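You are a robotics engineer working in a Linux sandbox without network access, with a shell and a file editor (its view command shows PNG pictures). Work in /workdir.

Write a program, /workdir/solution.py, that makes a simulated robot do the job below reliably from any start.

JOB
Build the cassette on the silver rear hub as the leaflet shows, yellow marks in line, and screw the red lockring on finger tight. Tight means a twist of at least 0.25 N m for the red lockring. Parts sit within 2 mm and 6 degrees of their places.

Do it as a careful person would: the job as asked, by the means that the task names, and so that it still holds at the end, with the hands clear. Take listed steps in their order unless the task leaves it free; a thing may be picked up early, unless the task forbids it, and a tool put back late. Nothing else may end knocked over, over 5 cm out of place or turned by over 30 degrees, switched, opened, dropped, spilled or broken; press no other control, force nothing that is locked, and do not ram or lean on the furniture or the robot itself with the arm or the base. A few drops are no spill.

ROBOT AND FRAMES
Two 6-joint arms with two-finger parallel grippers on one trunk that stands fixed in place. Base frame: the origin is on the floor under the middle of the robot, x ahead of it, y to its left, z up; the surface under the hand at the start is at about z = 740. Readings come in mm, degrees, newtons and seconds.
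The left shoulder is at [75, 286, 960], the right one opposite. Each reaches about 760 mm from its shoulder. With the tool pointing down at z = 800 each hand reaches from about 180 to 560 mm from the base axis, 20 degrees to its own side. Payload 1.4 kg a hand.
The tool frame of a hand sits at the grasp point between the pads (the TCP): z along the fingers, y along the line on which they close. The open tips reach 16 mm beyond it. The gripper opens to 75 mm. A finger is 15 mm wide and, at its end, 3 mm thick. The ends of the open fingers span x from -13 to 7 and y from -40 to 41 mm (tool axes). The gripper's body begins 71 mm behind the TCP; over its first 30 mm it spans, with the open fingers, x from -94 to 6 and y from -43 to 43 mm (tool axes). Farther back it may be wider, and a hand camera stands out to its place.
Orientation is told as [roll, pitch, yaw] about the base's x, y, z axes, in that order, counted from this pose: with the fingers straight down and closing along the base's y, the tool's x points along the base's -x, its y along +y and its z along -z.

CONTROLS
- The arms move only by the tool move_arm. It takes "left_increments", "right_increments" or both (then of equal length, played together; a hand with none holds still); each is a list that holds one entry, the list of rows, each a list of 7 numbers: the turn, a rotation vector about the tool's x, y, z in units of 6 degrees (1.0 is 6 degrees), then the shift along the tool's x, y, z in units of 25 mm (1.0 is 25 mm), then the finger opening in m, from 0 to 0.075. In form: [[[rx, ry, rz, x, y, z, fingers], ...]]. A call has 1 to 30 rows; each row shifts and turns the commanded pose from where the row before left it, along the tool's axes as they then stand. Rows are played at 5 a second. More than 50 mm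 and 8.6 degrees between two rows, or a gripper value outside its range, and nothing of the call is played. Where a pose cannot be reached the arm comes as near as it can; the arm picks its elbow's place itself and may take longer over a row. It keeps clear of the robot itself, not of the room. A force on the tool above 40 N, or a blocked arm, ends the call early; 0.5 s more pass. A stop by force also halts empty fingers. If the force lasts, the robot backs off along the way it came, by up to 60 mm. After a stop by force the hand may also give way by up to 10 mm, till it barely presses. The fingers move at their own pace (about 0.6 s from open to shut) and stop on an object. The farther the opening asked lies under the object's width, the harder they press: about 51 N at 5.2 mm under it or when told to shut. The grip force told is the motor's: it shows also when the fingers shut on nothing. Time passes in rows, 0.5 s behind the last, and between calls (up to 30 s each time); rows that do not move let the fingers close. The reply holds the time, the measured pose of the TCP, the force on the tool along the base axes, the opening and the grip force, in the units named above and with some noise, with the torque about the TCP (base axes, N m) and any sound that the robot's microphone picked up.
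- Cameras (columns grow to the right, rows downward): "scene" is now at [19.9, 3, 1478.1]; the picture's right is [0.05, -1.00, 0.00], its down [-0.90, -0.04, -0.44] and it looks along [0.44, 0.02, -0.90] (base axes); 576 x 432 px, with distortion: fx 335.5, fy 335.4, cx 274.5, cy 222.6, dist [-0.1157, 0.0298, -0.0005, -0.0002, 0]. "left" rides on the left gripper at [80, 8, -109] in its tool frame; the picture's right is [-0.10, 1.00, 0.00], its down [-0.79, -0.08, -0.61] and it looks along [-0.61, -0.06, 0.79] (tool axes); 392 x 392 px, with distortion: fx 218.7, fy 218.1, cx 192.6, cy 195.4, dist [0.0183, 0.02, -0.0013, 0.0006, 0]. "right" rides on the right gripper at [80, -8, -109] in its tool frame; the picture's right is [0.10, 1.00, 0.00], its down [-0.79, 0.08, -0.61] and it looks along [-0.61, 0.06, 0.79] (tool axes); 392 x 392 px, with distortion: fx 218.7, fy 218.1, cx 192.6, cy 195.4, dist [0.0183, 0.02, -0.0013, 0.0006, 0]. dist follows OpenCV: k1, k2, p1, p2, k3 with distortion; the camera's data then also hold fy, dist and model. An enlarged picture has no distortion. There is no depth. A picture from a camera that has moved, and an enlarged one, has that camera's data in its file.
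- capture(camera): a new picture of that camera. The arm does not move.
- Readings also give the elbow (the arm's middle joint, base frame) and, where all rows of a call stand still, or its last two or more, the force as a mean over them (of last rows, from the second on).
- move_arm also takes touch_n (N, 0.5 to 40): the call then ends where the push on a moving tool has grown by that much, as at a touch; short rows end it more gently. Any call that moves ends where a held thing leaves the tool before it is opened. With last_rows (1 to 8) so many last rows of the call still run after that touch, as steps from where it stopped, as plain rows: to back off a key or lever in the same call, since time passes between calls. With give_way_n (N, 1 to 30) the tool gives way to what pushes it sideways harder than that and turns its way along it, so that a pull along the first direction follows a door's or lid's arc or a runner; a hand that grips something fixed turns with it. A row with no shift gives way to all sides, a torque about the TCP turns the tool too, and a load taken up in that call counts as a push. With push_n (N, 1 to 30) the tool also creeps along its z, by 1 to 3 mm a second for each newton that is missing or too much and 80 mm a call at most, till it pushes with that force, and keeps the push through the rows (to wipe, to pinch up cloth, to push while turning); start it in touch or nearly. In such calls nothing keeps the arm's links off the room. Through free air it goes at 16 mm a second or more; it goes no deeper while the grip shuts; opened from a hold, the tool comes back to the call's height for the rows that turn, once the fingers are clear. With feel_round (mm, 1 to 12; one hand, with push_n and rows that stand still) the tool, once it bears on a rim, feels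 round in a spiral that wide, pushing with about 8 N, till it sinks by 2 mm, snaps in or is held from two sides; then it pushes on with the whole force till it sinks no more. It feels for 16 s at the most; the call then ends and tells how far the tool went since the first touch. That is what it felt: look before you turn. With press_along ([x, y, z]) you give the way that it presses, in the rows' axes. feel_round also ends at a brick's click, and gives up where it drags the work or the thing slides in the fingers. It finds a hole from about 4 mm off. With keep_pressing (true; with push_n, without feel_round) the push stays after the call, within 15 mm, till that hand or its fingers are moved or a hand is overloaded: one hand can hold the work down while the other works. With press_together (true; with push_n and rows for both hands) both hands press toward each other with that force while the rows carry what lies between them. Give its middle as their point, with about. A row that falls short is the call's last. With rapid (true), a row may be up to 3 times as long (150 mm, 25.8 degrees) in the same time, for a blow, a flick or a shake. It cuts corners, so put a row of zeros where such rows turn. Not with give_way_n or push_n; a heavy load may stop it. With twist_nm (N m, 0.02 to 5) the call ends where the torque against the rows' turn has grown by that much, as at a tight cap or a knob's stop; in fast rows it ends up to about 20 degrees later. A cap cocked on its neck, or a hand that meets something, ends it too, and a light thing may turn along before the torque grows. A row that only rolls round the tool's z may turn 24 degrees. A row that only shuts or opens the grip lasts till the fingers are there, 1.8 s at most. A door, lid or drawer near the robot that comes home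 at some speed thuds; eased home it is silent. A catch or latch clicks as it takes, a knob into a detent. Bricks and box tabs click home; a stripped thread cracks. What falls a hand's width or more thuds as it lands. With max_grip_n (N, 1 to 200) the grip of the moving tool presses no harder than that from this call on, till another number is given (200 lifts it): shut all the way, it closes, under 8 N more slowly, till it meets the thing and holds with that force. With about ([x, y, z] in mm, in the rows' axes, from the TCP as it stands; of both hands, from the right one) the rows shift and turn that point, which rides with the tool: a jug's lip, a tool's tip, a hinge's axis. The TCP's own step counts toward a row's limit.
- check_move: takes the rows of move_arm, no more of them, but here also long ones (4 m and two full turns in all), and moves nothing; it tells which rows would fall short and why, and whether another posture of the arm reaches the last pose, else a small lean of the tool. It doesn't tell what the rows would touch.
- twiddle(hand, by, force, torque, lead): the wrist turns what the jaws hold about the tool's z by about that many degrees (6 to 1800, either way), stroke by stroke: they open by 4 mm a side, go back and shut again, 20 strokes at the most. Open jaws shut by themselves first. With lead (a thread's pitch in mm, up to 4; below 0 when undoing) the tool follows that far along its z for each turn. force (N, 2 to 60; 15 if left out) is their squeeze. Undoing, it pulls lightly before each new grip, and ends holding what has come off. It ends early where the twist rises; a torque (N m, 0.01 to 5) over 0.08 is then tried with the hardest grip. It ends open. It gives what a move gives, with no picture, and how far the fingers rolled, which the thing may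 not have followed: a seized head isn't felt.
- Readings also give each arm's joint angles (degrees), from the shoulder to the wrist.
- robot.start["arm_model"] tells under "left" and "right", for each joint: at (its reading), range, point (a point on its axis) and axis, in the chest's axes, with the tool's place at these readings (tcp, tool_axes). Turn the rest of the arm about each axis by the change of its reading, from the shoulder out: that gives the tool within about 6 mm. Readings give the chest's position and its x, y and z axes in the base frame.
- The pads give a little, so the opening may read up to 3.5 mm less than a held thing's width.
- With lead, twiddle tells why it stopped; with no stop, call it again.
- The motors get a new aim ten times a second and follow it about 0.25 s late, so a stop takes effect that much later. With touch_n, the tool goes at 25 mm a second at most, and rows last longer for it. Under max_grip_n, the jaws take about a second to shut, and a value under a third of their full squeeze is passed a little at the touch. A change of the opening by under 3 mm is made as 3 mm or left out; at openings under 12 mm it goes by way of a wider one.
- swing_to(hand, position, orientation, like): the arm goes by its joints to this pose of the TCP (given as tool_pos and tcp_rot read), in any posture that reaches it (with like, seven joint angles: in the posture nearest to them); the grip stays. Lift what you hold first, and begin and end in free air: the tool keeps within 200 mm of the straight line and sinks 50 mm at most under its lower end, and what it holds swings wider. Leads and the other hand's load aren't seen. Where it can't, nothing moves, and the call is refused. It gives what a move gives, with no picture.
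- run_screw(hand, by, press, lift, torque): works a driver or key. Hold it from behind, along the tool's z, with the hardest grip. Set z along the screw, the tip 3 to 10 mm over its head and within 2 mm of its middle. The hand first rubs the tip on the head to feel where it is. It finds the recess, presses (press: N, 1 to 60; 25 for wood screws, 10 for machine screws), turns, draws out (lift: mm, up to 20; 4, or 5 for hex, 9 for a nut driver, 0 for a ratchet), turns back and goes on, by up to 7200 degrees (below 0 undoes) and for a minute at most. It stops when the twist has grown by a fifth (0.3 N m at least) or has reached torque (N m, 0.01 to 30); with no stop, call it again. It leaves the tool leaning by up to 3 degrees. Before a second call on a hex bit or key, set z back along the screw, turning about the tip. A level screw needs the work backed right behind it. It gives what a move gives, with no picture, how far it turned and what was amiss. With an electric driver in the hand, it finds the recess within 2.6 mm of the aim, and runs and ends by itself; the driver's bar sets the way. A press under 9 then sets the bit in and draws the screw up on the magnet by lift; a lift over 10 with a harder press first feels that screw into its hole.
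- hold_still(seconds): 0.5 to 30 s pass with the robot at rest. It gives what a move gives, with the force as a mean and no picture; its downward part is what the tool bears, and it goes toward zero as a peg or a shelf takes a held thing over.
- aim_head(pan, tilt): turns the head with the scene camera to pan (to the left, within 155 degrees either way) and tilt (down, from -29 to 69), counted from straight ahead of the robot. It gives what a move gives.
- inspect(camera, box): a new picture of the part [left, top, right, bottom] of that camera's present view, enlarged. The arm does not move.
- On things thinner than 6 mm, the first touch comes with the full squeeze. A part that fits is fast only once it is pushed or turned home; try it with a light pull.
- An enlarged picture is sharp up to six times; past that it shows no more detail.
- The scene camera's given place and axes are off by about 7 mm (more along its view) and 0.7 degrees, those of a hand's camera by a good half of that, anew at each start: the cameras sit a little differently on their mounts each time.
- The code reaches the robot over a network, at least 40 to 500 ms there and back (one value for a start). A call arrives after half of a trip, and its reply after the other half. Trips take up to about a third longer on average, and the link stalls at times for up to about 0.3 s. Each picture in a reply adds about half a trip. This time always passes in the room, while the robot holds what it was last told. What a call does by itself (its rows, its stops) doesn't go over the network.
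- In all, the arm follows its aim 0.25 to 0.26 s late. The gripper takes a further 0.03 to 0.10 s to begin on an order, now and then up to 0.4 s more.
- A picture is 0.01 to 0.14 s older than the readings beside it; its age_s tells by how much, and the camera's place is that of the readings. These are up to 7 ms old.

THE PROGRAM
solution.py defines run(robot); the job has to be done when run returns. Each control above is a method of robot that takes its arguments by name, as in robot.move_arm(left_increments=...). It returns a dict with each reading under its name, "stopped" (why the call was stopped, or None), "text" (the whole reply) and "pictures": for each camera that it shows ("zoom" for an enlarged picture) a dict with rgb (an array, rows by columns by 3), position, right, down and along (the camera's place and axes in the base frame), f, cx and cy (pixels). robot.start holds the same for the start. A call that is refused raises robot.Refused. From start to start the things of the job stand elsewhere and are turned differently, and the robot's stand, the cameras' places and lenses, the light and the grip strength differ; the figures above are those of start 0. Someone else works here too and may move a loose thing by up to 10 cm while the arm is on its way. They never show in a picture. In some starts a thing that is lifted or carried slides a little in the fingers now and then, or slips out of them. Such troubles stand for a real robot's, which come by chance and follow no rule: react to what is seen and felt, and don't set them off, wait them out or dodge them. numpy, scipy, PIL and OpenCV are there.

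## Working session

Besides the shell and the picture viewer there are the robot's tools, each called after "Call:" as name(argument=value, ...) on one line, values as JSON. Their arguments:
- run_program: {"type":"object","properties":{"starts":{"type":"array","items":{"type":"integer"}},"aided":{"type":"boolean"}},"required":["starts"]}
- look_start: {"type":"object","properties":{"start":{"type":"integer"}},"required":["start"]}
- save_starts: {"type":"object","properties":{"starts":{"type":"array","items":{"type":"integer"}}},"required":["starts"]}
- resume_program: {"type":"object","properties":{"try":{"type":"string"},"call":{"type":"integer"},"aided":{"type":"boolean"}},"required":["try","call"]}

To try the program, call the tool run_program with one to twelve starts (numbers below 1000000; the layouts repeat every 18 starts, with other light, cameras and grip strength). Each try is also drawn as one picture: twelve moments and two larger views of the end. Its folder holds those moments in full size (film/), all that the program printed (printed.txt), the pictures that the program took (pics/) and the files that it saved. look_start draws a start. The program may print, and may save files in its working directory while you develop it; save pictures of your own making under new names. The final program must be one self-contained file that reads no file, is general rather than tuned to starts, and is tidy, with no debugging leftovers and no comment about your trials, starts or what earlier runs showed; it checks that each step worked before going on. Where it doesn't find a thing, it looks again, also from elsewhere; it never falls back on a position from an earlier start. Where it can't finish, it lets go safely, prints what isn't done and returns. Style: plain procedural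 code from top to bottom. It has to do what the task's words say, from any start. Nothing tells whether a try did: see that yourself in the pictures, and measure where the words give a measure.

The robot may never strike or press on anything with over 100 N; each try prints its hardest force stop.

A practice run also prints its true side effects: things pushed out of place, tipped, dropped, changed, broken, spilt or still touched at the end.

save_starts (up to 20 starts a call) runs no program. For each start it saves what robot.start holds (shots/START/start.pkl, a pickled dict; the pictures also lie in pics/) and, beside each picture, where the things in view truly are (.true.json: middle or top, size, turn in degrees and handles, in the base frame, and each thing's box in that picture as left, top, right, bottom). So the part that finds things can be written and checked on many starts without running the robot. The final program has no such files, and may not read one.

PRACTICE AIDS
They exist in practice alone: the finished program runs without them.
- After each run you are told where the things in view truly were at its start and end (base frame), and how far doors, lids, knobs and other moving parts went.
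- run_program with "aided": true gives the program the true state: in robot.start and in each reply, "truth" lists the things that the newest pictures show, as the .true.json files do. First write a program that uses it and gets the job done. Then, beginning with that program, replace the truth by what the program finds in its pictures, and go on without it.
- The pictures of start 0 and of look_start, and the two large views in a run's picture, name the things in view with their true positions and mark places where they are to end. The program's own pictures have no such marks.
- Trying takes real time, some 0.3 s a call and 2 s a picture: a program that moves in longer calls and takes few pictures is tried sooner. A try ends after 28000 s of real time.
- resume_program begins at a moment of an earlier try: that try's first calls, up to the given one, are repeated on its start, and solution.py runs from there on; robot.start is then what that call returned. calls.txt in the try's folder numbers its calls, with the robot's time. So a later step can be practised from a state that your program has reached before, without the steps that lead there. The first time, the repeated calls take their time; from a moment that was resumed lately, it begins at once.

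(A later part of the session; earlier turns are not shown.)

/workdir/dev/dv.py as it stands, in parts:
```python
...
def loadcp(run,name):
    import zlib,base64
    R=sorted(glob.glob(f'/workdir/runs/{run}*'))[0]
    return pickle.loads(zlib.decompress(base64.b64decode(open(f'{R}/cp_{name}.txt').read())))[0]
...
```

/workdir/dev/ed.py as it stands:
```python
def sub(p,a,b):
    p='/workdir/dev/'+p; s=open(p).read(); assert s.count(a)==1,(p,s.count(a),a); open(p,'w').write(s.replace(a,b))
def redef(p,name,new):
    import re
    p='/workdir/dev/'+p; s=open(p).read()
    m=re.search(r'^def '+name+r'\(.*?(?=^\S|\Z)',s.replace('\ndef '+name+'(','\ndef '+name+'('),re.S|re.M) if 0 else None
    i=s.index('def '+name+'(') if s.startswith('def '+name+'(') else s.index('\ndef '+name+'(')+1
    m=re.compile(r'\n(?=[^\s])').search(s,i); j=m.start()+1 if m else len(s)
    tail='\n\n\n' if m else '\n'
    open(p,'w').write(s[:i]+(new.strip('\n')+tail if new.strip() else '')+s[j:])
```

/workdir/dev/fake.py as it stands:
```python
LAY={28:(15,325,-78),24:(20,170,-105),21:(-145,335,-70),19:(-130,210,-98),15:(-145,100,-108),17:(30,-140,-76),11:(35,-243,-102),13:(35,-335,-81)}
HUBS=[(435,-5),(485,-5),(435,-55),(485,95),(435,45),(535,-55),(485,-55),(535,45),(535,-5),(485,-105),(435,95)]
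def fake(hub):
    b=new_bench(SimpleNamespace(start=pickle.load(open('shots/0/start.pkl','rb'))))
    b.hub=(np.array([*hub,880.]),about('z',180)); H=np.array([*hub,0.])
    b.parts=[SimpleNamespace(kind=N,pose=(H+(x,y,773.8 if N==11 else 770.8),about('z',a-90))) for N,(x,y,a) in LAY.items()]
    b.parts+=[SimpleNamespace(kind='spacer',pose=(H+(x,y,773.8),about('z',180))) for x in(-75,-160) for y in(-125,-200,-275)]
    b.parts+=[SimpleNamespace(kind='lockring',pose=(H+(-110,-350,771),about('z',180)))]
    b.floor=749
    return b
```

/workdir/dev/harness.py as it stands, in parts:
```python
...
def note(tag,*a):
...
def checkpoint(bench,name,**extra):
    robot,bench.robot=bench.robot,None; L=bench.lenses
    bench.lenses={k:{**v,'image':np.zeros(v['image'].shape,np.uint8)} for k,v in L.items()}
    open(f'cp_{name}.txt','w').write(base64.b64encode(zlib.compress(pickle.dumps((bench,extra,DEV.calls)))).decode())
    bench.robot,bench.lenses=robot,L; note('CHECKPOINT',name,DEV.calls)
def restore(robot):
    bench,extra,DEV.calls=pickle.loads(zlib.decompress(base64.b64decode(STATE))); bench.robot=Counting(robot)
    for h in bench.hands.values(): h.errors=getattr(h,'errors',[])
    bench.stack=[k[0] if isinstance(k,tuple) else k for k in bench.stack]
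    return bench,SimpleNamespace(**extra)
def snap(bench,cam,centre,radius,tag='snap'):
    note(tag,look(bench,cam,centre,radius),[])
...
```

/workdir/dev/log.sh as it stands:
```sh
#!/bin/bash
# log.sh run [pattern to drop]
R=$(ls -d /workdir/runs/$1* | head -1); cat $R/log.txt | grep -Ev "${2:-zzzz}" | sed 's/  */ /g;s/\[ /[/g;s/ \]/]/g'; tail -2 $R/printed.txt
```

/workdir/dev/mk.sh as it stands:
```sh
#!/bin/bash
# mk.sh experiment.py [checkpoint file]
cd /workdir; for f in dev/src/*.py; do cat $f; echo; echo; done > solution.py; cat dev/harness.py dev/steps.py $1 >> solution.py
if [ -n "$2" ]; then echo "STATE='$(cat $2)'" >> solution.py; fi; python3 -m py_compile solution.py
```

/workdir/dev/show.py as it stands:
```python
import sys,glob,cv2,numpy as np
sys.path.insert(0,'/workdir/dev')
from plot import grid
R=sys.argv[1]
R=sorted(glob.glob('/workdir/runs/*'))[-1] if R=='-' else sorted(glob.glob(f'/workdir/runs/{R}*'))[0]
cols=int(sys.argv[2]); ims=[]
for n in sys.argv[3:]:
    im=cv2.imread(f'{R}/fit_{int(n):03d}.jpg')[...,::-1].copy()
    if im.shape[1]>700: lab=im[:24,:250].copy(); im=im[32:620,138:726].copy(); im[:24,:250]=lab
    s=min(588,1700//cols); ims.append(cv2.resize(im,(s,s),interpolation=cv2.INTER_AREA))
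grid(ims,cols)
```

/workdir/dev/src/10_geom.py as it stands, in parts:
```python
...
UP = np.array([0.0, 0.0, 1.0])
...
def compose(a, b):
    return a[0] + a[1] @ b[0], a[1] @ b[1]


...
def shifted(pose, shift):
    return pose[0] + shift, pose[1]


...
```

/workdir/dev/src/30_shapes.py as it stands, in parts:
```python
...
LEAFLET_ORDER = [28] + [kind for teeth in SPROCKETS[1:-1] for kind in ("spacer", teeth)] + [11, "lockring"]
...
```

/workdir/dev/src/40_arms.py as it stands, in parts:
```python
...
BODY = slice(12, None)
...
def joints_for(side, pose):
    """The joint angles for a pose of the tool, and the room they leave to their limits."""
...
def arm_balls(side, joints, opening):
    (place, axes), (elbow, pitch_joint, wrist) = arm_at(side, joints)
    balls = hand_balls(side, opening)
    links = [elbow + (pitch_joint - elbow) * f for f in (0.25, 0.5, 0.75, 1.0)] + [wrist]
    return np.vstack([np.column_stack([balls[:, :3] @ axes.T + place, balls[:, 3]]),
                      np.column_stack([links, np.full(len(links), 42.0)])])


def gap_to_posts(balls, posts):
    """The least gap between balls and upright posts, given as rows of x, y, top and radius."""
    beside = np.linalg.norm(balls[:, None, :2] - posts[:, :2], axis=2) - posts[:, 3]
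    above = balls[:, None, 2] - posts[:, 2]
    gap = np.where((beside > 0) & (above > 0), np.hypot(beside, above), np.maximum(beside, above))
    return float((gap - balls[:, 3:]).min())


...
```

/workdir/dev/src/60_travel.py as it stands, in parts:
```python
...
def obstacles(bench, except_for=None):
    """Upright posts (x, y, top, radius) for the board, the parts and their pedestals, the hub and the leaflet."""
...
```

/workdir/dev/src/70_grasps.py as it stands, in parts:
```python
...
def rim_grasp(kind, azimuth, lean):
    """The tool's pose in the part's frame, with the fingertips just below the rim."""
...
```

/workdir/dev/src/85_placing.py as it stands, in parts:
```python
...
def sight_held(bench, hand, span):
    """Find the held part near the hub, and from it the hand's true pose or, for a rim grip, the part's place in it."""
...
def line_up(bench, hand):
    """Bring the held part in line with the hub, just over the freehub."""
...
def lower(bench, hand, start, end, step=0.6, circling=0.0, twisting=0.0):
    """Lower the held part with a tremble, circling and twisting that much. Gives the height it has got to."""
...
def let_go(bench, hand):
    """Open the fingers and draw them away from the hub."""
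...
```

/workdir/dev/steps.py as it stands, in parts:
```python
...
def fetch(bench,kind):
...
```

```bash
cd /workdir; dev/log.sh 019 'hub scene|CHECKPOINT (picked|hover)|mark 0.00 [1-9]|sight #' | tail -n +12 | head -260
```

```text
[290 472s] settled [0.5 0.8 1.7] [-0. 0.1 0.1]
[291 472s] close_in [-0.4 -1.8 -1.4] [0.1 -0.1 -0.]
[292 476s] settled [0.2 0.1 -1.2] [0.1 -0.2 0.1]
[293 476s] close_in [0.2 -0.2 1.6] [-0.1 0.3 0.2]
[294 480s] settled [-0.6 -0.7 1.4] [-0.1 0.1 -0.2]
[295 480s] close_in [0.7 -0. -0.7] [0.2 -0.2 0.3]
[298 486s] picked 0.90 [1.8 0.2 -1.4]
[302 494s] held #14 0.89 [2.1 0.9 -2.5] [0.1 -0.2 -0.2]
[302 494s] on hub [-1.5 -3.2 28.7] [-0.3 -0.1 0.]
[303 500s] settled [0.5 0.4 -1.5] [0.2 0.1 0.2]
[305 500s] held #16 0.95 [-0.8 -0.9 0.] [-0.1 0. -0.1]
[305 500s] on hub [0.1 0.6 12.4] [-0.2 -0.1 0.2]
[306 504s] settled [0.4 -0.1 1.6] [-0. -0.2 -0.2]
[308 504s] held #18 0.93 [-0.1 0.1 0.1] [-0. 0. 0.]
[308 504s] on hub [-0.1 -0.1 4.6] [0.1 0.2 -0.2]
[309 510s] lower -8 [0.2 0.4 -6.2] [0.3 -0. 0.1] [-1.4 0.8 0.2]
[310 512s] lower -13.10 [-0.1 0.2 -11.3] [0.1 -0.1 0.1] [-1. -0.7 0.4]
[312 512s] held #20 0.88 [-0.3 0.2 0.] [0. -0.1 -0.1]
[312 512s] on hub [0.2 -0. -11.3] [0.1 -0. 0.1]
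[316 516s] seated #22 0.81 [-0.5 0.3 0.6] [-0. 0.1 0.2]
[316 516s] CHECKPOINT done7 316
[316 516s] PART spacer right 30.09 25.00 [16.9 47.3 8.6]
[319 523s] hub hand #24 0.68 [-2.1 -0.5 1.2] [-0.2 -0. -0.]
[320 523s] hub hand #25 0.63 [0. -0.2 -0.1] [-0.1 0.1 0.]
[325 538s] settled [1.2 -1.8 -0.6] [-0. 0.1 -0.2]
[326 538s] close_in [-1. 1.5 0.6] [0.1 -0.1 0.1]
[327 542s] settled [-0.1 0.6 -0.4] [0. 0.1 0.1]
[328 542s] close_in [0.5 -0.9 0.4] [0.1 -0.2 -0.]
[330 546s] picked 41.50 [-1.2 -0.4 -1.6]
[332 550s] hub hand #30 0.64 [-0.9 0.3 1.5] [0.3 0. 0.]
[334 550s] held #33 0.59 [-0.5 -0.1 1.] [0.4 0.5 0.]
[334 550s] on hub [-0. 2.2 35.1] [-0.5 -0.1 0.2]
[335 558s] settled [-0.6 -1. -0.5] [-0.1 0.2 0.]
[336 558s] hub hand #34 0.60 [1. -0.7 0.6] [-0.1 0.2 -0.1]
[338 558s] held #37 0.59 [0. 0.1 0.] [-0.1 0.3 0.]
[338 558s] on hub [1.7 0.2 13.] [0.1 -0.2 0.1]
[339 562s] settled [0.2 0.1 1.] [-0.2 -0.2 0.]
[340 562s] hub hand #38 0.64 [0.4 -0.2 0.] [-0. 0.1 -0.1]
[342 562s] held #41 0.68 [-0.1 -0. 0.1] [-0. 0. 0.]
[342 562s] on hub [0.2 -0.1 4.2] [0.2 0.2 0.1]
[343 568s] lower -8 [-0.3 -0.2 -5.7] [-0.1 -0.1 0.1] [-0.4 -1.2 0.4]
[344 570s] lower -15.80 [-0.4 -0.4 -12.4] [-0.3 -0.2 0.1] [-2.6 -0.8 0.3]
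[345 570s] hub hand #42 0.58 [-0.1 -0. -0.5] [-0. 0.1 0.]
[347 570s] held #45 0.59 [0. 0.1 -0.2] [1.3 -0.1 -0.]
[347 570s] on hub [-0.5 -0.3 -12.] [-1.7 0. 0.]
[351 574s] seated #47 0.83 [-0.1 -0.4 -0.3] [1.2 -0.1 -0.]
[351 574s] CHECKPOINT done8 351
[351 574s] PART 17 right 44.09 25.00 [17.1 36.9 8.4]
[353 574s] hub hand #49 0.60 [-0.2 -0.6 0.3] [0.2 -0.2 -0.1]
[354 574s] hub hand #50 0.59 [-0.1 -0.2 -0.3] [-0. 0.1 -0.]
[359 587s] settled [1.2 1. -0.7] [0.3 -0.2 -0.]
[360 587s] close_in [-1.3 -0.4 0.6] [-0.3 0.2 0.2]
[361 590s] settled [-0.5 0.8 1.5] [0. 0.1 0.1]
[362 590s] close_in [0.1 0.1 -1.7] [-0. 0. -0.1]
[363 594s] settled [0.3 0.8 0.3] [-0. -0.3 0.1]
[364 594s] close_in [0.1 -0.4 -0.2] [0.1 0.3 0.]
[365 598s] settled [-0.4 -1. -0.9] [-0.1 0.3 -0.]
[366 598s] close_in [1.1 0.8 0.7] [0.1 -0.2 -2.6]
[367 601s] settled [0.2 -0.3 -0.3] [0.1 0. 0.]
[368 601s] close_in [0.2 0.2 0.2] [-0.2 0.1 -1.1]
[370 605s] picked 71.20 [1. 0.5 -1.5]
[372 609s] hub hand #58 0.64 [-1.2 0.5 0.9] [0.2 -0.3 0.1]
[374 609s] held #61 0.77 [-0.1 0.1 0.1] [0.3 0.2 -0.1]
[374 609s] on hub [0.8 2.8 31.6] [-0.1 -0.6 -0.1]
[375 620s] settled [-2. -0.9 -4.] [-0.3 0.4 0.2]
[376 620s] hub hand #62 0.65 [1. -0. -0.2] [-0. 0.1 -0.]
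[378 620s] held #65 0.74 [-0.1 -0. 0.1] [0. 0.1 0.1]
[378 620s] on hub [3.2 0.8 10.3] [0.2 -0.2 0.4]
[379 624s] settled [-0.7 -1.3 -1.7] [-0.3 0.2 -0.2]
[380 624s] hub hand #66 0.59 [-0.1 0.1 -0.1] [-0. 0. -0.1]
[382 624s] held #69 0.72 [-0.1 -0.1 0.1] [-0. 0.1 -0.1]
[382 624s] on hub [1.1 1.4 1.7] [0.2 -0.2 -0.2]
[383 628s] settled [0.5 0.8 1.] [0.1 -0.1 0.2]
[384 628s] hub hand #70 0.62 [-0.3 0.2 0.1] [-0. -0. 0.]
[386 628s] held #73 0.78 [0. 0.1 -0.1] [0. -0. -0.]
[386 628s] on hub [-0.6 -0.9 3.8] [-0.1 0.2 0.1]
[387 632s] settled [-1. -0.3 -0.5] [-0. 0.2 -0.2]
[388 632s] hub hand #74 0.59 [0.7 -1. 0.1] [-0.1 0. -0.2]
[390 632s] held #77 0.74 [0.1 0. -0.1] [-0. -0. 0.]
[390 632s] on hub [1.6 -0.2 2.4] [-0.1 -0.1 0.]
[391 636s] settled [-0.2 -0.4 -0.4] [-0. -0.1 -0.1]
[392 636s] hub hand #78 0.60 [-0.4 0.6 0.2] [0.1 -0.1 0.1]
[394 636s] held #81 0.72 [-0.1 -0.1 0.1] [0. 0. 0.]
[394 636s] on hub [0.1 1.1 2.8] [0.2 0. -0.1]
[395 640s] settled [0.7 0.4 1.5] [0.1 -0.2 -0.]
[396 640s] hub hand #82 0.62 [-0.6 0.2 -0.3] [-0.1 0. 0.]
[398 640s] held #85 0.74 [-0. 0. -0.] [-0. 0. -0.]
[398 640s] on hub [-0.8 0. 4.7] [-0.2 0.1 -0.1]
[399 646s] lower -8 [0. 0.4 -8.4] [0.1 -0.1 0.1] [0.4 -0.7 0.1]
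[400 648s] lower -15.30 [-0.5 -0. -12.8] [0. 0.4 -0.] [0. 1. 1.1]
[401 648s] hub hand #86 0.51 [0.7 0.2 0.1] [-0.1 0.1 -0.]
[403 648s] held #89 0.70 [0.2 -0. -0.1] [0.1 -0.4 -0.]
[403 648s] on hub [0.2 0.1 -12.5] [-0.2 0.8 -0.]
[407 652s] seated #91 0.62 [-0.2 -0. 0.2] [-0.1 0.1 -0.3]
[407 652s] CHECKPOINT done9 407
[407 652s] PART spacer right 30.09 25.00 [16.8 51.9 9.4]
[409 652s] hub hand #93 0.57 [-0.4 0.5 1.4] [-0. 0.2 -0.2]
[410 652s] hub hand #94 0.55 [-0.1 -0.8 -0.8] [0.2 -0.1 0.1]
[415 665s] settled [1.1 1.9 0.] [0.3 -0.2 0.1]
[416 665s] close_in [-1.1 -0.8 -0.] [-0.2 0.1 0.]
[417 669s] settled [1.6 0.2 0.6] [0. -0.2 -0.2]
[418 669s] close_in [-1.5 0.4 -0.5] [0.1 0.2 0.2]
[420 673s] picked 41.50 [0. 0.4 -0.7]
[422 677s] hub hand #99 0.61 [-0.9 0.4 -0.1] [0. -0.2 0.1]
[424 677s] held #102 0.61 [-0.2 0. 1.1] [-1. -0.4 0.]
[424 677s] on hub [0.2 0.6 35.3] [0.6 0.5 0.4]
[425 685s] settled [-0.7 0.3 -2.6] [-0.1 0.1 0.2]
[426 685s] hub hand #103 0.57 [1.3 -1. 0.2] [0.1 0.3 -0.]
[428 685s] held #106 0.56 [0. 0.1 0.] [-0.3 -0.1 0.]
[428 685s] on hub [2.2 -1.2 11.2] [0.5 0.3 0.2]
[429 689s] settled [-0.4 -0.7 0.8] [0.1 -0.1 -0.]
[430 689s] hub hand #107 0.60 [0. -0.3 -0.3] [-0. -0.1 -0.]
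[432 689s] held #110 0.61 [-0.2 -0. 0.2] [0.1 0.4 0.]
[432 689s] on hub [1.3 -0.1 4.8] [-0.2 -0.3 0.1]
[433 693s] settled [0.1 0.9 1.] [0.1 -0.1 0.2]
[434 693s] hub hand #111 0.57 [-0.6 1.1 0.6] [0. -0. 0.1]
[436 693s] held #114 0.62 [-0.1 0. 0.1] [-0.1 0. 0.]
[436 693s] on hub [0.1 -0.4 4.1] [-0.1 0.1 0.1]
[437 699s] lower -8 [-1.9 -2.4 -0.8] [-0.5 0.8 0.1] [-0.8 0.1 0.8]
[438 704s] lower -8 [-3.6 -3.5 -0.4] [-0.7 1. -0.4] [-0.2 0.9 1.6]
[439 709s] lower -8 [-3.1 -3.1 -0.5] [-0.5 0.9 -0.5] [1. 1.3 3.1]
[440 709s] hub hand #115 0.53 [0.6 -0.9 -0.6] [0.1 0.2 -0.]
[442 709s] held #118 0.60 [0.2 -0. -0.1] [-0.4 0.2 0.]
[442 709s] on hub [-2.4 -3.7 0.2] [-0.1 0.9 -0.5]
[443 713s] settled [0.2 0.2 -1.4] [-0.1 0.1 0.1]
[444 713s] hub hand #119 0.59 [-0.3 0.4 -0.1] [-0. -0.1 -0.1]
[446 713s] held #122 0.57 [-0.2 0.1 0.1] [0.2 0.3 -0.]
[446 713s] on hub [0. -0. 2.1] [-0.1 -0.5 0.1]
[447 719s] lower -8 [0.1 -0.3 -6.3] [0.1 0.2 -0.2] [-1.1 -0.8 -0.3]
[448 721s] lower -11.00 [-0.1 -0.7 -8.4] [0. 0.4 -0.2] [-0.2 0.4 -0.1]
[449 721s] hub hand #123 0.57 [-0.5 0.5 0.3] [0. -0.1 0.]
[451 721s] held #126 0.58 [-0.4 -0.2 -0.2] [1.2 0.8 0.]
[451 721s] on hub [0.1 -0.2 -8.5] [-1.2 -0.4 -0.2]
[455 726s] seated #128 0.84 [-0.1 0.1 -0.6] [-0.2 -0.3 0.]
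[455 726s] CHECKPOINT done10 455
[455 726s] PART 15 left -47.94 25.00 [17.1 52.6 10.1]
[458 732s] hub hand #130 0.59 [-4.4 -0. 1.2] [-0.3 0.4 0.4]
[459 732s] hub hand #131 0.55 [0.1 0.3 -0.4] [0.4 0.1 -0.]
[465 749s] settled [0.7 -1.1 0.1] [-0. 0.1 0.2]
[466 749s] close_in [0.3 1.3 -0.1] [-0. -0.2 0.1]
[467 753s] settled [0.5 -0.6 0.5] [-0. -0. 0.]
[468 753s] close_in [0.1 0.6 -0.3] [0. -0. 0.1]
[470 757s] picked 63.20 [-0.9 0.7 -1.5]
[472 761s] hub hand #136 0.52 [-0.1 1.2 2.2] [-0.3 -0.8 0.]
[474 761s] held #139 0.70 [-0.2 -0.1 0.3] [-0.9 0.5 -0.]
[474 761s] on hub [-0.6 -0.6 31.1] [1. -1.2 -0.2]
[475 771s] settled [-0.8 0.3 -2.2] [0.2 0.3 -0.2]
[476 771s] hub hand #140 0.57 [0.7 1. 0.7] [0. -0.2 0.2]
[478 771s] held #143 0.65 [-0.5 0.3 0.7] [-0. 0.4 0.2]
[478 771s] on hub [2.7 0.6 11.8] [-0.1 -1. -0.2]
[479 775s] settled [0.6 -0.5 0.6] [-0. -0.3 0.1]
[480 775s] hub hand #144 0.57 [-0.3 -0.3 -0.2] [0.1 -0.1 0.]
[482 775s] held #147 0.65 [-0. 0.1 0.] [0.2 0.1 0.2]
[482 775s] on hub [-0.3 -0.1 3.9] [-0.1 -0.1 0.2]
[483 781s] lower -8 [-0.7 -0.6 -6.9] [0.2 -0.1 0.2] [-0.9 0.1 0.]
[484 784s] lower -10.50 [-0.4 0.1 -7.7] [0.3 0.1 -0.1] [-0.9 1.4 1.]
[485 784s] hub hand #148 0.55 [0.6 -0.1 -0.1] [-0.1 -0.1 -0.2]
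[487 784s] held #151 0.66 [0.1 -0.1 -0.2] [0.1 -0.2 -0.2]
[487 784s] on hub [0.5 -0.2 -7.7] [0. 0.1 -0.2]
[491 788s] seated #153 0.69 [-0.4 -0. 0.1] [-0.4 -0. 0.2]
[491 788s] CHECKPOINT done11 491
[491 788s] PART spacer right 30.09 25.00 [15.9 56.5 11.3]
[494 795s] hub hand #155 0.68 [1.3 1.5 0.4] [-0.3 -0.2 0.2]
[495 795s] hub hand #156 0.59 [-0.1 -0.4 -0.4] [-0.1 -0.2 0.1]
[500 810s] settled [-1.4 0.9 0.5] [0.1 -0.1 -0.1]
[501 810s] close_in [1.5 -1.1 -0.4] [0. 0.1 0.1]
[502 814s] settled [0.1 -0.4 1.] [-0.2 -0. -0.4]
[503 814s] close_in [0. 0.2 -1.] [0.3 0. 0.4]
[504 817s] settled [-0.3 1.1 -0.3] [0.1 -0.1 0.1]
[505 817s] close_in [0.6 -0.8 0.1] [-0.1 0.1 -0.1]
[507 821s] picked 41.50 [0.2 0.3 -2.2]
[509 826s] hub hand #162 0.60 [0. -0.1 -0.8] [-0.2 0.3 0.1]
[511 826s] held #165 0.66 [-0.1 -0. 1.2] [0.5 0.5 0.]
[511 826s] on hub [1.4 0.9 37.2] [-1.2 -0.1 0.4]
[512 833s] settled [-0.2 -0.1 -0.1] [-0. -0. 0.1]
[513 833s] hub hand #166 0.54 [0.4 -0.5 0.6] [0.3 0. 0.1]
[515 833s] held #169 0.57 [-0.4 -0.2 0.3] [-0.1 0.1 0.]
[515 833s] on hub [1.4 -0.3 13.7] [0.3 -0.1 0.]
[516 837s] settled [-1.1 -0.6 0.4] [-0.1 0. -0.1]
[517 837s] hub hand #170 0.58 [0. 0.2 -0.1] [0.2 -0.5 0.]
[519 837s] held #173 0.61 [-0.2 -0.1 0.2] [-0.3 0.2 0.]
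[519 837s] on hub [1.4 0.9 4.] [0.6 -0.8 -0.2]
[520 841s] settled [0.9 0.3 0.6] [0. 0.1 -0.]
[521 841s] hub hand #174 0.55 [0.2 -0.2 -0.] [0.1 -0. 0.]
[523 841s] held #177 0.62 [0. -0.1 -0.] [-0.4 -0.3 0.]
[523 841s] on hub [-0.3 -0.3 3.7] [0.5 0.2 0.]
[524 847s] lower -8 [-0.7 -0.1 -3.6] [-0. 0.4 -0.1] [0.3 -0.3 1.2]
[525 847s] hub hand #178 0.51 [0.1 0.1 -0.1] [0.2 -0.4 0.2]
[527 847s] held #181 0.59 [-0.3 -0.1 0.1] [0.1 -0.3 -0.]
[527 847s] on hub [-0.1 0.1 -3.3] [0.1 0.3 -0.3]
[531 851s] seated #183 0.78 [-0.3 -0.1 -0.4] [-0.3 0.5 0.]
[531 851s] CHECKPOINT done12 531
[531 851s] PART 13 right 39.15 25.00 [15.6 44.6 11.8]
[533 851s] hub hand #185 0.52 [-0.2 1.5 1.3] [0.2 0.5 -0.7]
[534 851s] hub hand #186 0.54 [-0.1 -2.1 -1.8] [-0.1 -0. 0.3]
[539 865s] settled [-0. 1.2 -1.1] [0.3 -0. 0.]
[540 865s] close_in [0.2 0.2 1.1] [-0.3 0.1 0.]
[541 869s] settled [1. 0. -0.6] [0.1 -0.1 0.]
[542 869s] close_in [-0.7 0.8 0.3] [-0. 0.2 0.]
[544 873s] picked 55.10 [0.1 -0.5 -1.]
[546 877s] hub hand #191 0.54 [-1.1 -0.2 -0.6] [-0.8 0.8 -0.2]
[548 877s] held #194 0.56 [-0.2 0.3 0.8] [-1.7 -1. 0.7]
[548 877s] on hub [0.7 0.7 36.8] [0.8 2. 1.3]
[549 889s] settled [-0.1 0.2 -1.1] [0. 0.1 0.2]
[550 889s] hub hand #195 0.47 [1.1 -1.2 0.3] [0.3 -0.1 -0.1]
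[552 889s] held #198 0.73 [-0.1 -0.4 0.3] [-0.3 -0.2 -0.6]
[552 889s] on hub [1.8 -1.1 13.3] [0.7 0.1 -0.3]
[553 893s] settled [-0.4 -0.1 0.2] [-0. 0.1 -0.1]
[554 893s] hub hand #199 0.53 [-0.3 0.7 -0.5] [0.3 -0.7 0.2]
[556 893s] held #202 0.67 [-0.1 -0.1 0.1] [-0.1 -0. -0.1]
[556 893s] on hub [0.3 0.9 3.9] [0.3 -0.8 -0.4]
[557 897s] settled [-0. -0.4 -0.8] [0. 0.2 0.1]
[558 897s] hub hand #203 0.50 [0.6 -0.3 0.1] [0.3 -0. 0.1]
[560 897s] held #206 0.69 [-0. 0.1 -0.] [0.6 -0.8 0.1]
[560 897s] on hub [0.8 -0.2 2.3] [-0.3 0.7 0.1]
[561 901s] settled [-0.7 0.1 -0.] [-0.1 0. 0.]
[562 901s] hub hand #207 0.53 [-0.1 -0.1 0.1] [-0. -0. 0.]
[564 901s] held #210 0.69 [-0.1 -0.1 0.1] [-0.1 0. -0.]
[564 901s] on hub [0.6 0.2 3.3] [0.2 -0.1 -0.]
[565 907s] lower -8 [-1.6 -1. 0.3] [-0.5 0.7 -0.1] [-0.1 0.1 2.4]
[566 912s] lower -8 [-0.3 -0.2 -2.8] [-0. 0.3 -0.1] [-1.5 -0.8 0.3]
[567 917s] lower -8 [-0.4 0. -2.9] [0. 0.2 -0.4] [-0.9 -0.5 1.]
[568 917s] hub hand #211 0.53 [0.1 -0.2 -0.2] [-0.4 0.5 -0.5]
[570 917s] held #214 0.75 [0.1 0. -0.1] [-0.7 1. -0.2]
[570 917s] on hub [-0.3 0. -2.4] [0.3 -0.2 0.]
[574 921s] seated #216 0.70 [0. 0.2 -0.6] [0.1 -0.2 0.3]
[574 921s] CHECKPOINT done13 574
[574 921s] PART 11 right 78.12 40.00 [19.1 27.3 23.8]
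[576 921s] hub hand #218 0.56 [0.4 0.4 0.3] [0.3 -0.1 -0.]
[577 921s] hub hand #219 0.52 [-0.1 -0.9 -0.7] [-0.3 -0.2 0.3]
[582 935s] settled [0.6 0.4 2.2] [0.2 -0.1 0.1]
[583 935s] close_in [-0. 1.5 -2.7] [-0. 0.2 0.2]
[584 939s] settled [-0.4 -0.2 0.2] [0.1 -0. -0.]
[585 939s] close_in [0.9 -0. -0.3] [-0.1 0.1 -0.]
[587 943s] picked 46.90 [-0.3 -0.5 -1.7]
[589 946s] hub hand #224 0.58 [2.9 3.3 -1.8] [0.5 -1.8 -0.4]
[591 946s] held #227 0.75 [0.3 0.6 0.2] [-0. 1.6 0.1]
[591 946s] on hub [3.1 4.6 36.9] [0.3 -3.2 0.5]
[592 959s] settled [0.4 -0.7 -3.2] [-0.3 0.2 -0.2]
[593 959s] hub hand #228 0.55 [0.5 -0.6 0.5] [-0.1 -0.3 -0.2]
[595 959s] held #231 0.70 [-0.4 0.2 0.] [0. -0.2 -0.1]
[595 959s] on hub [1.1 0.5 10.4] [0.2 -0.2 -0.1]
[596 963s] settled [0.5 -0.3 -0.1] [-0.1 0. -0.1]
[597 963s] hub hand #232 0.52 [0.2 -0.5 0.4] [0.5 0. 0.2]
[599 963s] held #235 0.63 [-0.1 -0.9 0.2] [0.1 0. 0.2]
[599 963s] on hub [0.2 1.2 3.] [0.4 0.1 -0.1]
[600 967s] settled [-0.4 0.7 -0.5] [0.1 0.1 0.2]
[601 967s] hub hand #236 0.54 [0. -0.2 0.] [0.1 0.1 0.1]
[603 967s] held #239 0.59 [-0.1 0. -0.] [0.1 0.1 0.1]
[603 967s] on hub [1.2 -0.4 2.9] [-0.2 0. 0.2]
[604 971s] settled [-0.5 -0.2 0.3] [-0. -0. 0.1]
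[605 971s] hub hand #240 0.51 [0.6 -0.5 -0.4] [0. 0. -0.1]
[607 971s] held #243 0.62 [0.1 0.3 -0.1] [-0.1 -0. 0.1]
[607 971s] on hub [1.6 0. 3.6] [0. 0.1 0.2]
[608 975s] settled [1.4 0.4 1.5] [0.2 -0.2 0.]
[609 975s] hub hand #244 0.55 [-0.3 0.4 -0.2] [-0.4 -0. -0.1]
[611 975s] held #247 0.64 [0. 0.2 -0.1] [-0.1 0. -0.3]
[611 975s] on hub [-1. -0.1 4.9] [-0.5 0.2 -0.2]
[612 979s] settled [0.3 -0.7 -0.7] [-0.1 -0. 0.]
[613 979s] hub hand #248 0.59 [-0.5 0.3 0.3] [0.5 0.1 0.2]
```

```bash
cd /workdir; dev/log.sh 019 'hub scene|CHECKPOINT (picked|hover)|mark 0.00 [1-9]|sight #' | tail -n 14
N=$(ls runs/019_start1/fit_*.jpg | wc -l); python3 dev/show.py 019 3 $((N-1)) $N $((N-2)) $((N-3)) $((N-4)) $((N-5))
```

```text
[612 979s] settled [0.3 -0.7 -0.7] [-0.1 -0. 0.]
[613 979s] hub hand #248 0.59 [-0.5 0.3 0.3] [0.5 0.1 0.2]
[615 979s] held #251 0.58 [-0. -0.6 0.1] [0.3 -0. 0.2]
[615 979s] on hub [0.2 1.9 2.1] [0.3 0.3 0.]
[616 983s] settled [-0.7 -0.9 -1.8] [-0.2 0.1 -0.1]
[617 983s] hub hand #252 0.51 [0.1 -0.3 0.1] [-0. 0.1 -0.]
[619 983s] held #255 0.59 [0. 0. -0.] [0. 0.1 -0.]
[619 983s] on hub [1.5 1.3 1.3] [0. -0.1 -0.1]
[620 988s] lower -8 [-0.5 -1. -3.] [-0.4 0.1 0.] [-2.3 -1.5 -0.2]
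[621 988s] hub hand #256 0.51 [-0.2 0.2 -0.1] [-0.3 -0. 0.2]
[623 988s] held #259 0.60 [-0. 0.1 0.1] [0.1 0. 0.2]
[623 988s] on hub [0.3 -0.6 -2.5] [-0.8 0.1 -0.]
[627 993s] seated #261 0.59 [-0.4 0.3 -0.7] [0.2 0.2 -0.3]
[627 993s] CHECKPOINT done14 627
```

View /workdir/pics/a.png

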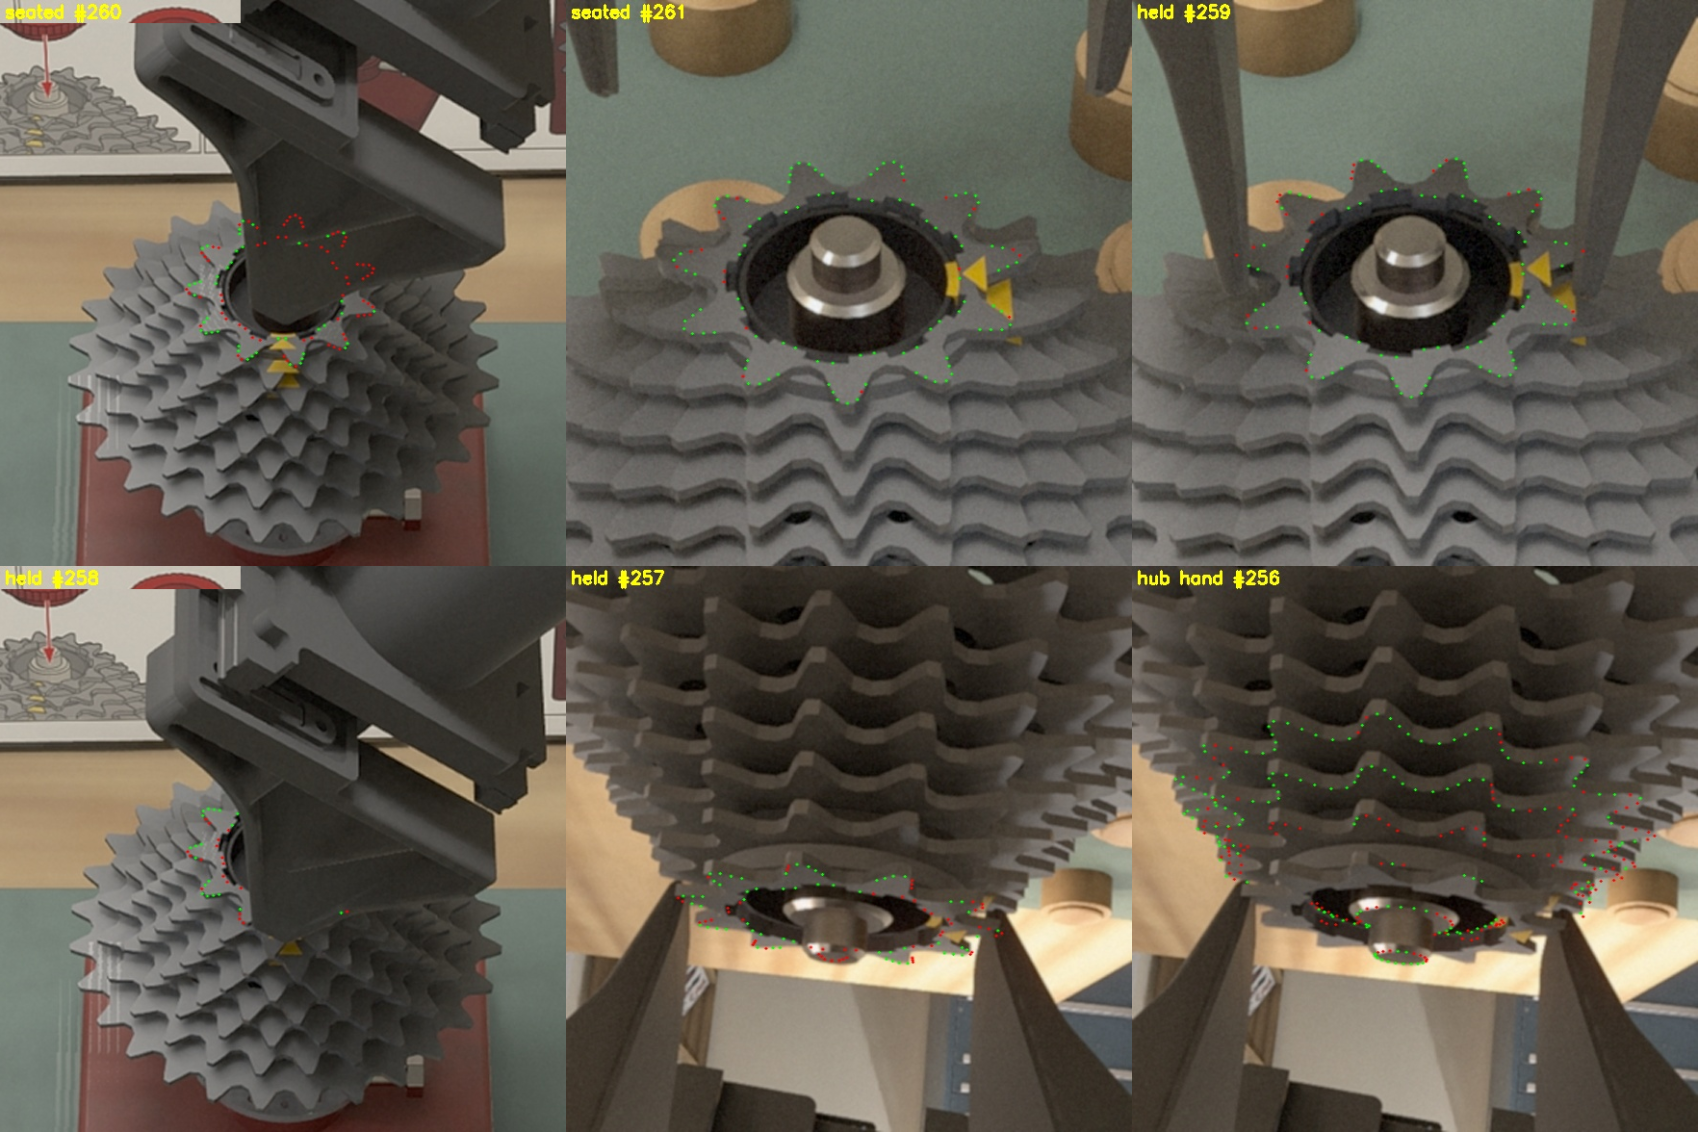

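```bash
cd /workdir; cat > /tmp/t.py <<'EOF'
exec(open('dev/dv.py').read()); exec(open('dev/fake.py').read())
for hub in HUBS:
    b=fake(hub); b.stack=LEAFLET_ORDER[:-1]; b.parts=[]; posts=obstacles(b); out=[]
    for side in (-1,1):
        for lean in (0,10,20,30,40):
            ok=[]
            for az in range(-180,180,5):
                pose=compose((b.hub[0]+7*UP,np.eye(3)),rim_grasp('lockring',az,lean))
                q,room=joints_for(side,pose); ok.append(room>6 and joints_for(side,shifted(pose,10*UP))[1]>4 and gap_to_posts(arm_balls(side,q,60)[BODY],posts)>5)
            a=np.arange(-180,180,5)[ok]
            out.append(f'{"LR"[side<0]}{lean}:'+(f'{a.min()}..{a.max()}'+('*' if len(a)!=(a.max()-a.min())/5+1 else '') if len(a) else '-'))
    print(hub,' '.join(out))
EOF
python3 /tmp/t.py
```

```text
(435, -5) R0:-75..155* R10:-55..130 R20:-50..125 R30:-45..120 R40:-45..120 L0:-155..75* L10:-120..40 L20:-120..45 L30:-120..45 L40:-120..40
(485, -5) R0:- R10:- R20:-5..75 R30:-30..100 R40:-35..105 L0:- L10:- L20:-65..-5 L30:-95..25 L40:-105..30
(435, -55) R0:-80..150* R10:-80..145 R20:-70..135 R30:-60..125 R40:-55..120 L0:- L10:- L20:-85..0 L30:-110..20 L40:-115..25
(485, 95) R0:- R10:- R20:- R30:- R40:0..85 L0:-140..90* L10:-130..75 L20:-115..65 L30:-110..60 L40:-110..55
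(435, 45) R0:- R10:- R20:-10..95 R30:-25..110 R40:-30..115 L0:-150..80* L10:-145..75 L20:-130..65 L30:-125..55 L40:-120..50
(535, -55) R0:- R10:- R20:- R30:-25..80 R40:-35..90 L0:- L10:- L20:- L30:- L40:-75..0
(485, -55) R0:-85..145* R10:- R20:-50..110 R30:-50..110 R40:-50..110 L0:- L10:- L20:- L30:-80..0 L40:-95..15
(535, 45) R0:- R10:- R20:- R30:- R40:-5..75 L0:- L10:- L20:- L30:-80..20 L40:-90..35
(535, -5) R0:- R10:- R20:- R30:0..65 R40:-20..85 L0:- L10:- L20:- L30:-60..-5 L40:-85..20
(485, -105) R0:-90..140* R10:-85..135 R20:-65..115 R30:-60..110 R40:-60..110 L0:- L10:- L20:- L30:- L40:-85..-5
(435, 95) R0:- R10:- R20:- R30:0..90 R40:-15..105 L0:-145..85 L10:-140..80 L20:-135..75 L30:-125..70 L40:-120..60
```

```bash
cd /workdir; cat >> dev/harness.py <<'EOF'
def truth(bench,*names):
    r=bench.robot.capture(camera='scene')
    for t in r.get('truth',[]):
        if any(n in str(t.get('name',t)) for n in names): note('TRUTH',{k:v for k,v in t.items() if k not in('box','size','handles')})
EOF
cat > dev/e8.py <<'EOF'
def run(robot):
    bench,x=restore(robot)
    hand=fetch(bench,'lockring')
    line_up(bench,hand)
    lower(bench,hand,3,-5)
    sight_held(bench,hand,3)
    truth(bench,'')
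    checkpoint(bench,'ringon',hand=hand)
    let_go(bench,hand)
    truth(bench,'lockring','hub')
    for cam in ('scene','left','right'): snap(bench,cam,bench.hub[0],40)
    checkpoint(bench,'ringfree',hand=hand)
EOF
dev/mk.sh dev/e8.py runs/019_start1/cp_done14.txt
```

```text
(no output)
```

Call:
resume_program(try="019_start1", call=627, aided=true)

```text
start 1: the program crashed; ended at 1033 s after 25 calls; force stops 0; side effects: cog lockring is still touched; picture: runs/020_start1/film.png
truly, at the start (base frame, mm): twenty-eight-tooth sprocket middle [500.0, 320.0, 770.0], turned -78.0 degrees; black spacer ring middle [325.0, -130.0, 772.0], turned -90.0 degrees; twenty-four-tooth sprocket middle [505.0, 165.0, 770.0], turned -105.0 degrees; black spacer ring middle [325.0, -205.0, 772.0], turned -90.0 degrees; twenty-one-tooth sprocket middle [340.0, 330.0, 770.0], turned -70.0 degrees; black spacer ring middle [325.0, -280.0, 772.0], turned -90.0 degrees; nineteen-tooth sprocket middle [355.0, 205.0, 770.0], turned -98.0 degrees; black spacer ring middle [410.0, -130.0, 772.0], turned -90.0 degrees; seventeen-tooth sprocket middle [515.0, -145.0, 770.0], turned -76.0 degrees; black spacer ring middle [410.0, -205.0, 772.0], turned -90.0 degrees; fifteen-tooth sprocket middle [340.0, 95.0, 770.0], turned -108.0 degrees; black spacer ring middle [410.0, -280.0, 772.0], turned -90.0 degrees; thirteen-tooth sprocket middle [520.0, -340.0, 770.0], turned -81.0 degrees; eleven-tooth sprocket middle [520.0, -248.0, 771.0], turned -102.0 degrees; red lockring middle [375.0, -355.0, 766.0], turned -90.0 degrees; cassette job board middle [425.0, -5.0, 756.0], turned -90.0 degrees
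truly, at the end (base frame, mm): twenty-eight-tooth sprocket middle [485.0, -5.0, 848.0], turned -90.0 degrees; twenty-four-tooth sprocket middle [485.0, -5.0, 853.0], turned -90.0 degrees; black spacer ring middle [485.0, -5.0, 864.0], turned -90.0 degrees; twenty-one-tooth sprocket middle [485.0, -5.0, 857.0], turned -90.0 degrees; black spacer ring middle [485.0, -5.0, 873.0], turned -89.0 degrees; nineteen-tooth sprocket middle [485.0, -5.0, 862.0], turned -90.0 degrees; seventeen-tooth sprocket middle [485.0, -5.0, 867.0], turned -90.0 degrees; black spacer ring middle [485.0, -5.0, 860.0], turned -89.0 degrees; fifteen-tooth sprocket middle [485.0, -5.0, 871.0], turned -90.0 degrees; thirteen-tooth sprocket middle [485.0, -5.0, 876.0], turned -90.0 degrees; eleven-tooth sprocket middle [485.0, -5.0, 879.0], turned -89.0 degrees; red lockring middle [485.0, -5.0, 888.0], turned -85.0 degrees; silver rear hub middle [485.0, -5.0, 819.0], turned -90.0 degrees; cassette job board middle [425.0, -5.0, 756.0], turned -90.0 degrees; cassette leaflet middle [735.0, 24.0, 873.0], turned -89.0 degrees
Traceback (most recent call last):
  File "solution.py", line 1418, in run
    line_up(bench,hand)
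    ~~~~~~~^^^^^^^^^^^^
  File "solution.py", line 1271, in line_up
    sight_held(bench, hand, 3)
    ~~~~~~~~~~^^^^^^^^^^^^^^^^
  File "solution.py", line 1242, in sight_held
    views = [] if is_pinched(kind) else [bearings_from_hub(bench, hand, span)]
                                         ~~~~~~~~~~~~~~~~~^^^^^^^^^^^^^^^^^^^
  File "solution.py", line 1233, in bearings_from_hub
    raise Trouble(f"the {hand.name} hand's camera can't make out the hub")
<run_path>.Trouble: the right hand's camera can't make out the hub
```

```bash
cd /workdir; dev/log.sh 020 'hub scene|CHECKPOINT (picked|hover)|mark 0.00 [1-9]|settled' | cut -c1-220;N=$(ls runs/020_start1/fit_*.jpg | wc -l); python3 dev/show.py 020 4 5 7 9 10 $((N-5)) $((N-4)) $((N-3)) 11 $((N-2)) $((N-1)) $N
```

```text
[627 0s] PART lockring right 80.09 35.00 [15.3 50.2 21.5]
[629 0s] hub hand #2 0.63 [0.1 0.2 -0.] [-0.7 -0.3 -0.3]
[630 0s] hub hand #3 0.47 [-0. -0.2 -0.2] [-0.6 -0.2 0.2]
[632 1000s] sight #4 0.90 [-3.5 -1.2 -1.2] [0.6 1.3 -0.]
[634 1002s] sight #5 0.80 [-0.5 0.1 0.8] [-0.1 -0.1 0.]
[636 1006s] sight #6 0.76 [-0.1 1.3 0.4] [-0. -0.1 -0.]
[636 1006s] close_in [-1.3 -0.7 -0.8] [-0.3 0.3 -0.2]
[638 1009s] sight #7 0.80 [-0.4 -0.4 -0.2] [-0.1 0.1 0.]
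[638 1009s] close_in [-0.3 -0.5 -1.] [-0.3 0.4 -0.]
[640 1013s] sight #8 0.78 [0. 0.2 0.3] [-0. -0.1 0.]
[640 1013s] close_in [0.5 0. 0.4] [-0.2 0.1 0.2]
[642 1017s] picked 37.10 [-0.6 0.5 -1.7]
[644 1022s] hub hand #9 0.51 [-0.5 0.2 1.] [1.6 -0.1 0.1]
[646 1022s] held #12 0.48 [0.3 -1.2 1.6] [-1.1 -1.3 0.]
[646 1022s] on hub [0.1 2.3 33.9] [2.3 1.3 0.]
[648 1029s] hub hand #13 0.47 [0.7 1. -1.1] [-1.8 0.2 -0.1]
[650 1029s] held #16 0.58 [-0.1 2.9 -0.9] [0.8 0.2 -0.]
[650 1029s] on hub [1.6 -0.9 13.] [-2.5 -0.1 -0.2]
[652 1033s] hub hand #17 0.42 [-0.3 -0.1 0.4] [-0.2 0. 0.]
    raise Trouble(f"the {hand.name} hand's camera can't make out the hub")
<run_path>.Trouble: the right hand's camera can't make out the hub
```

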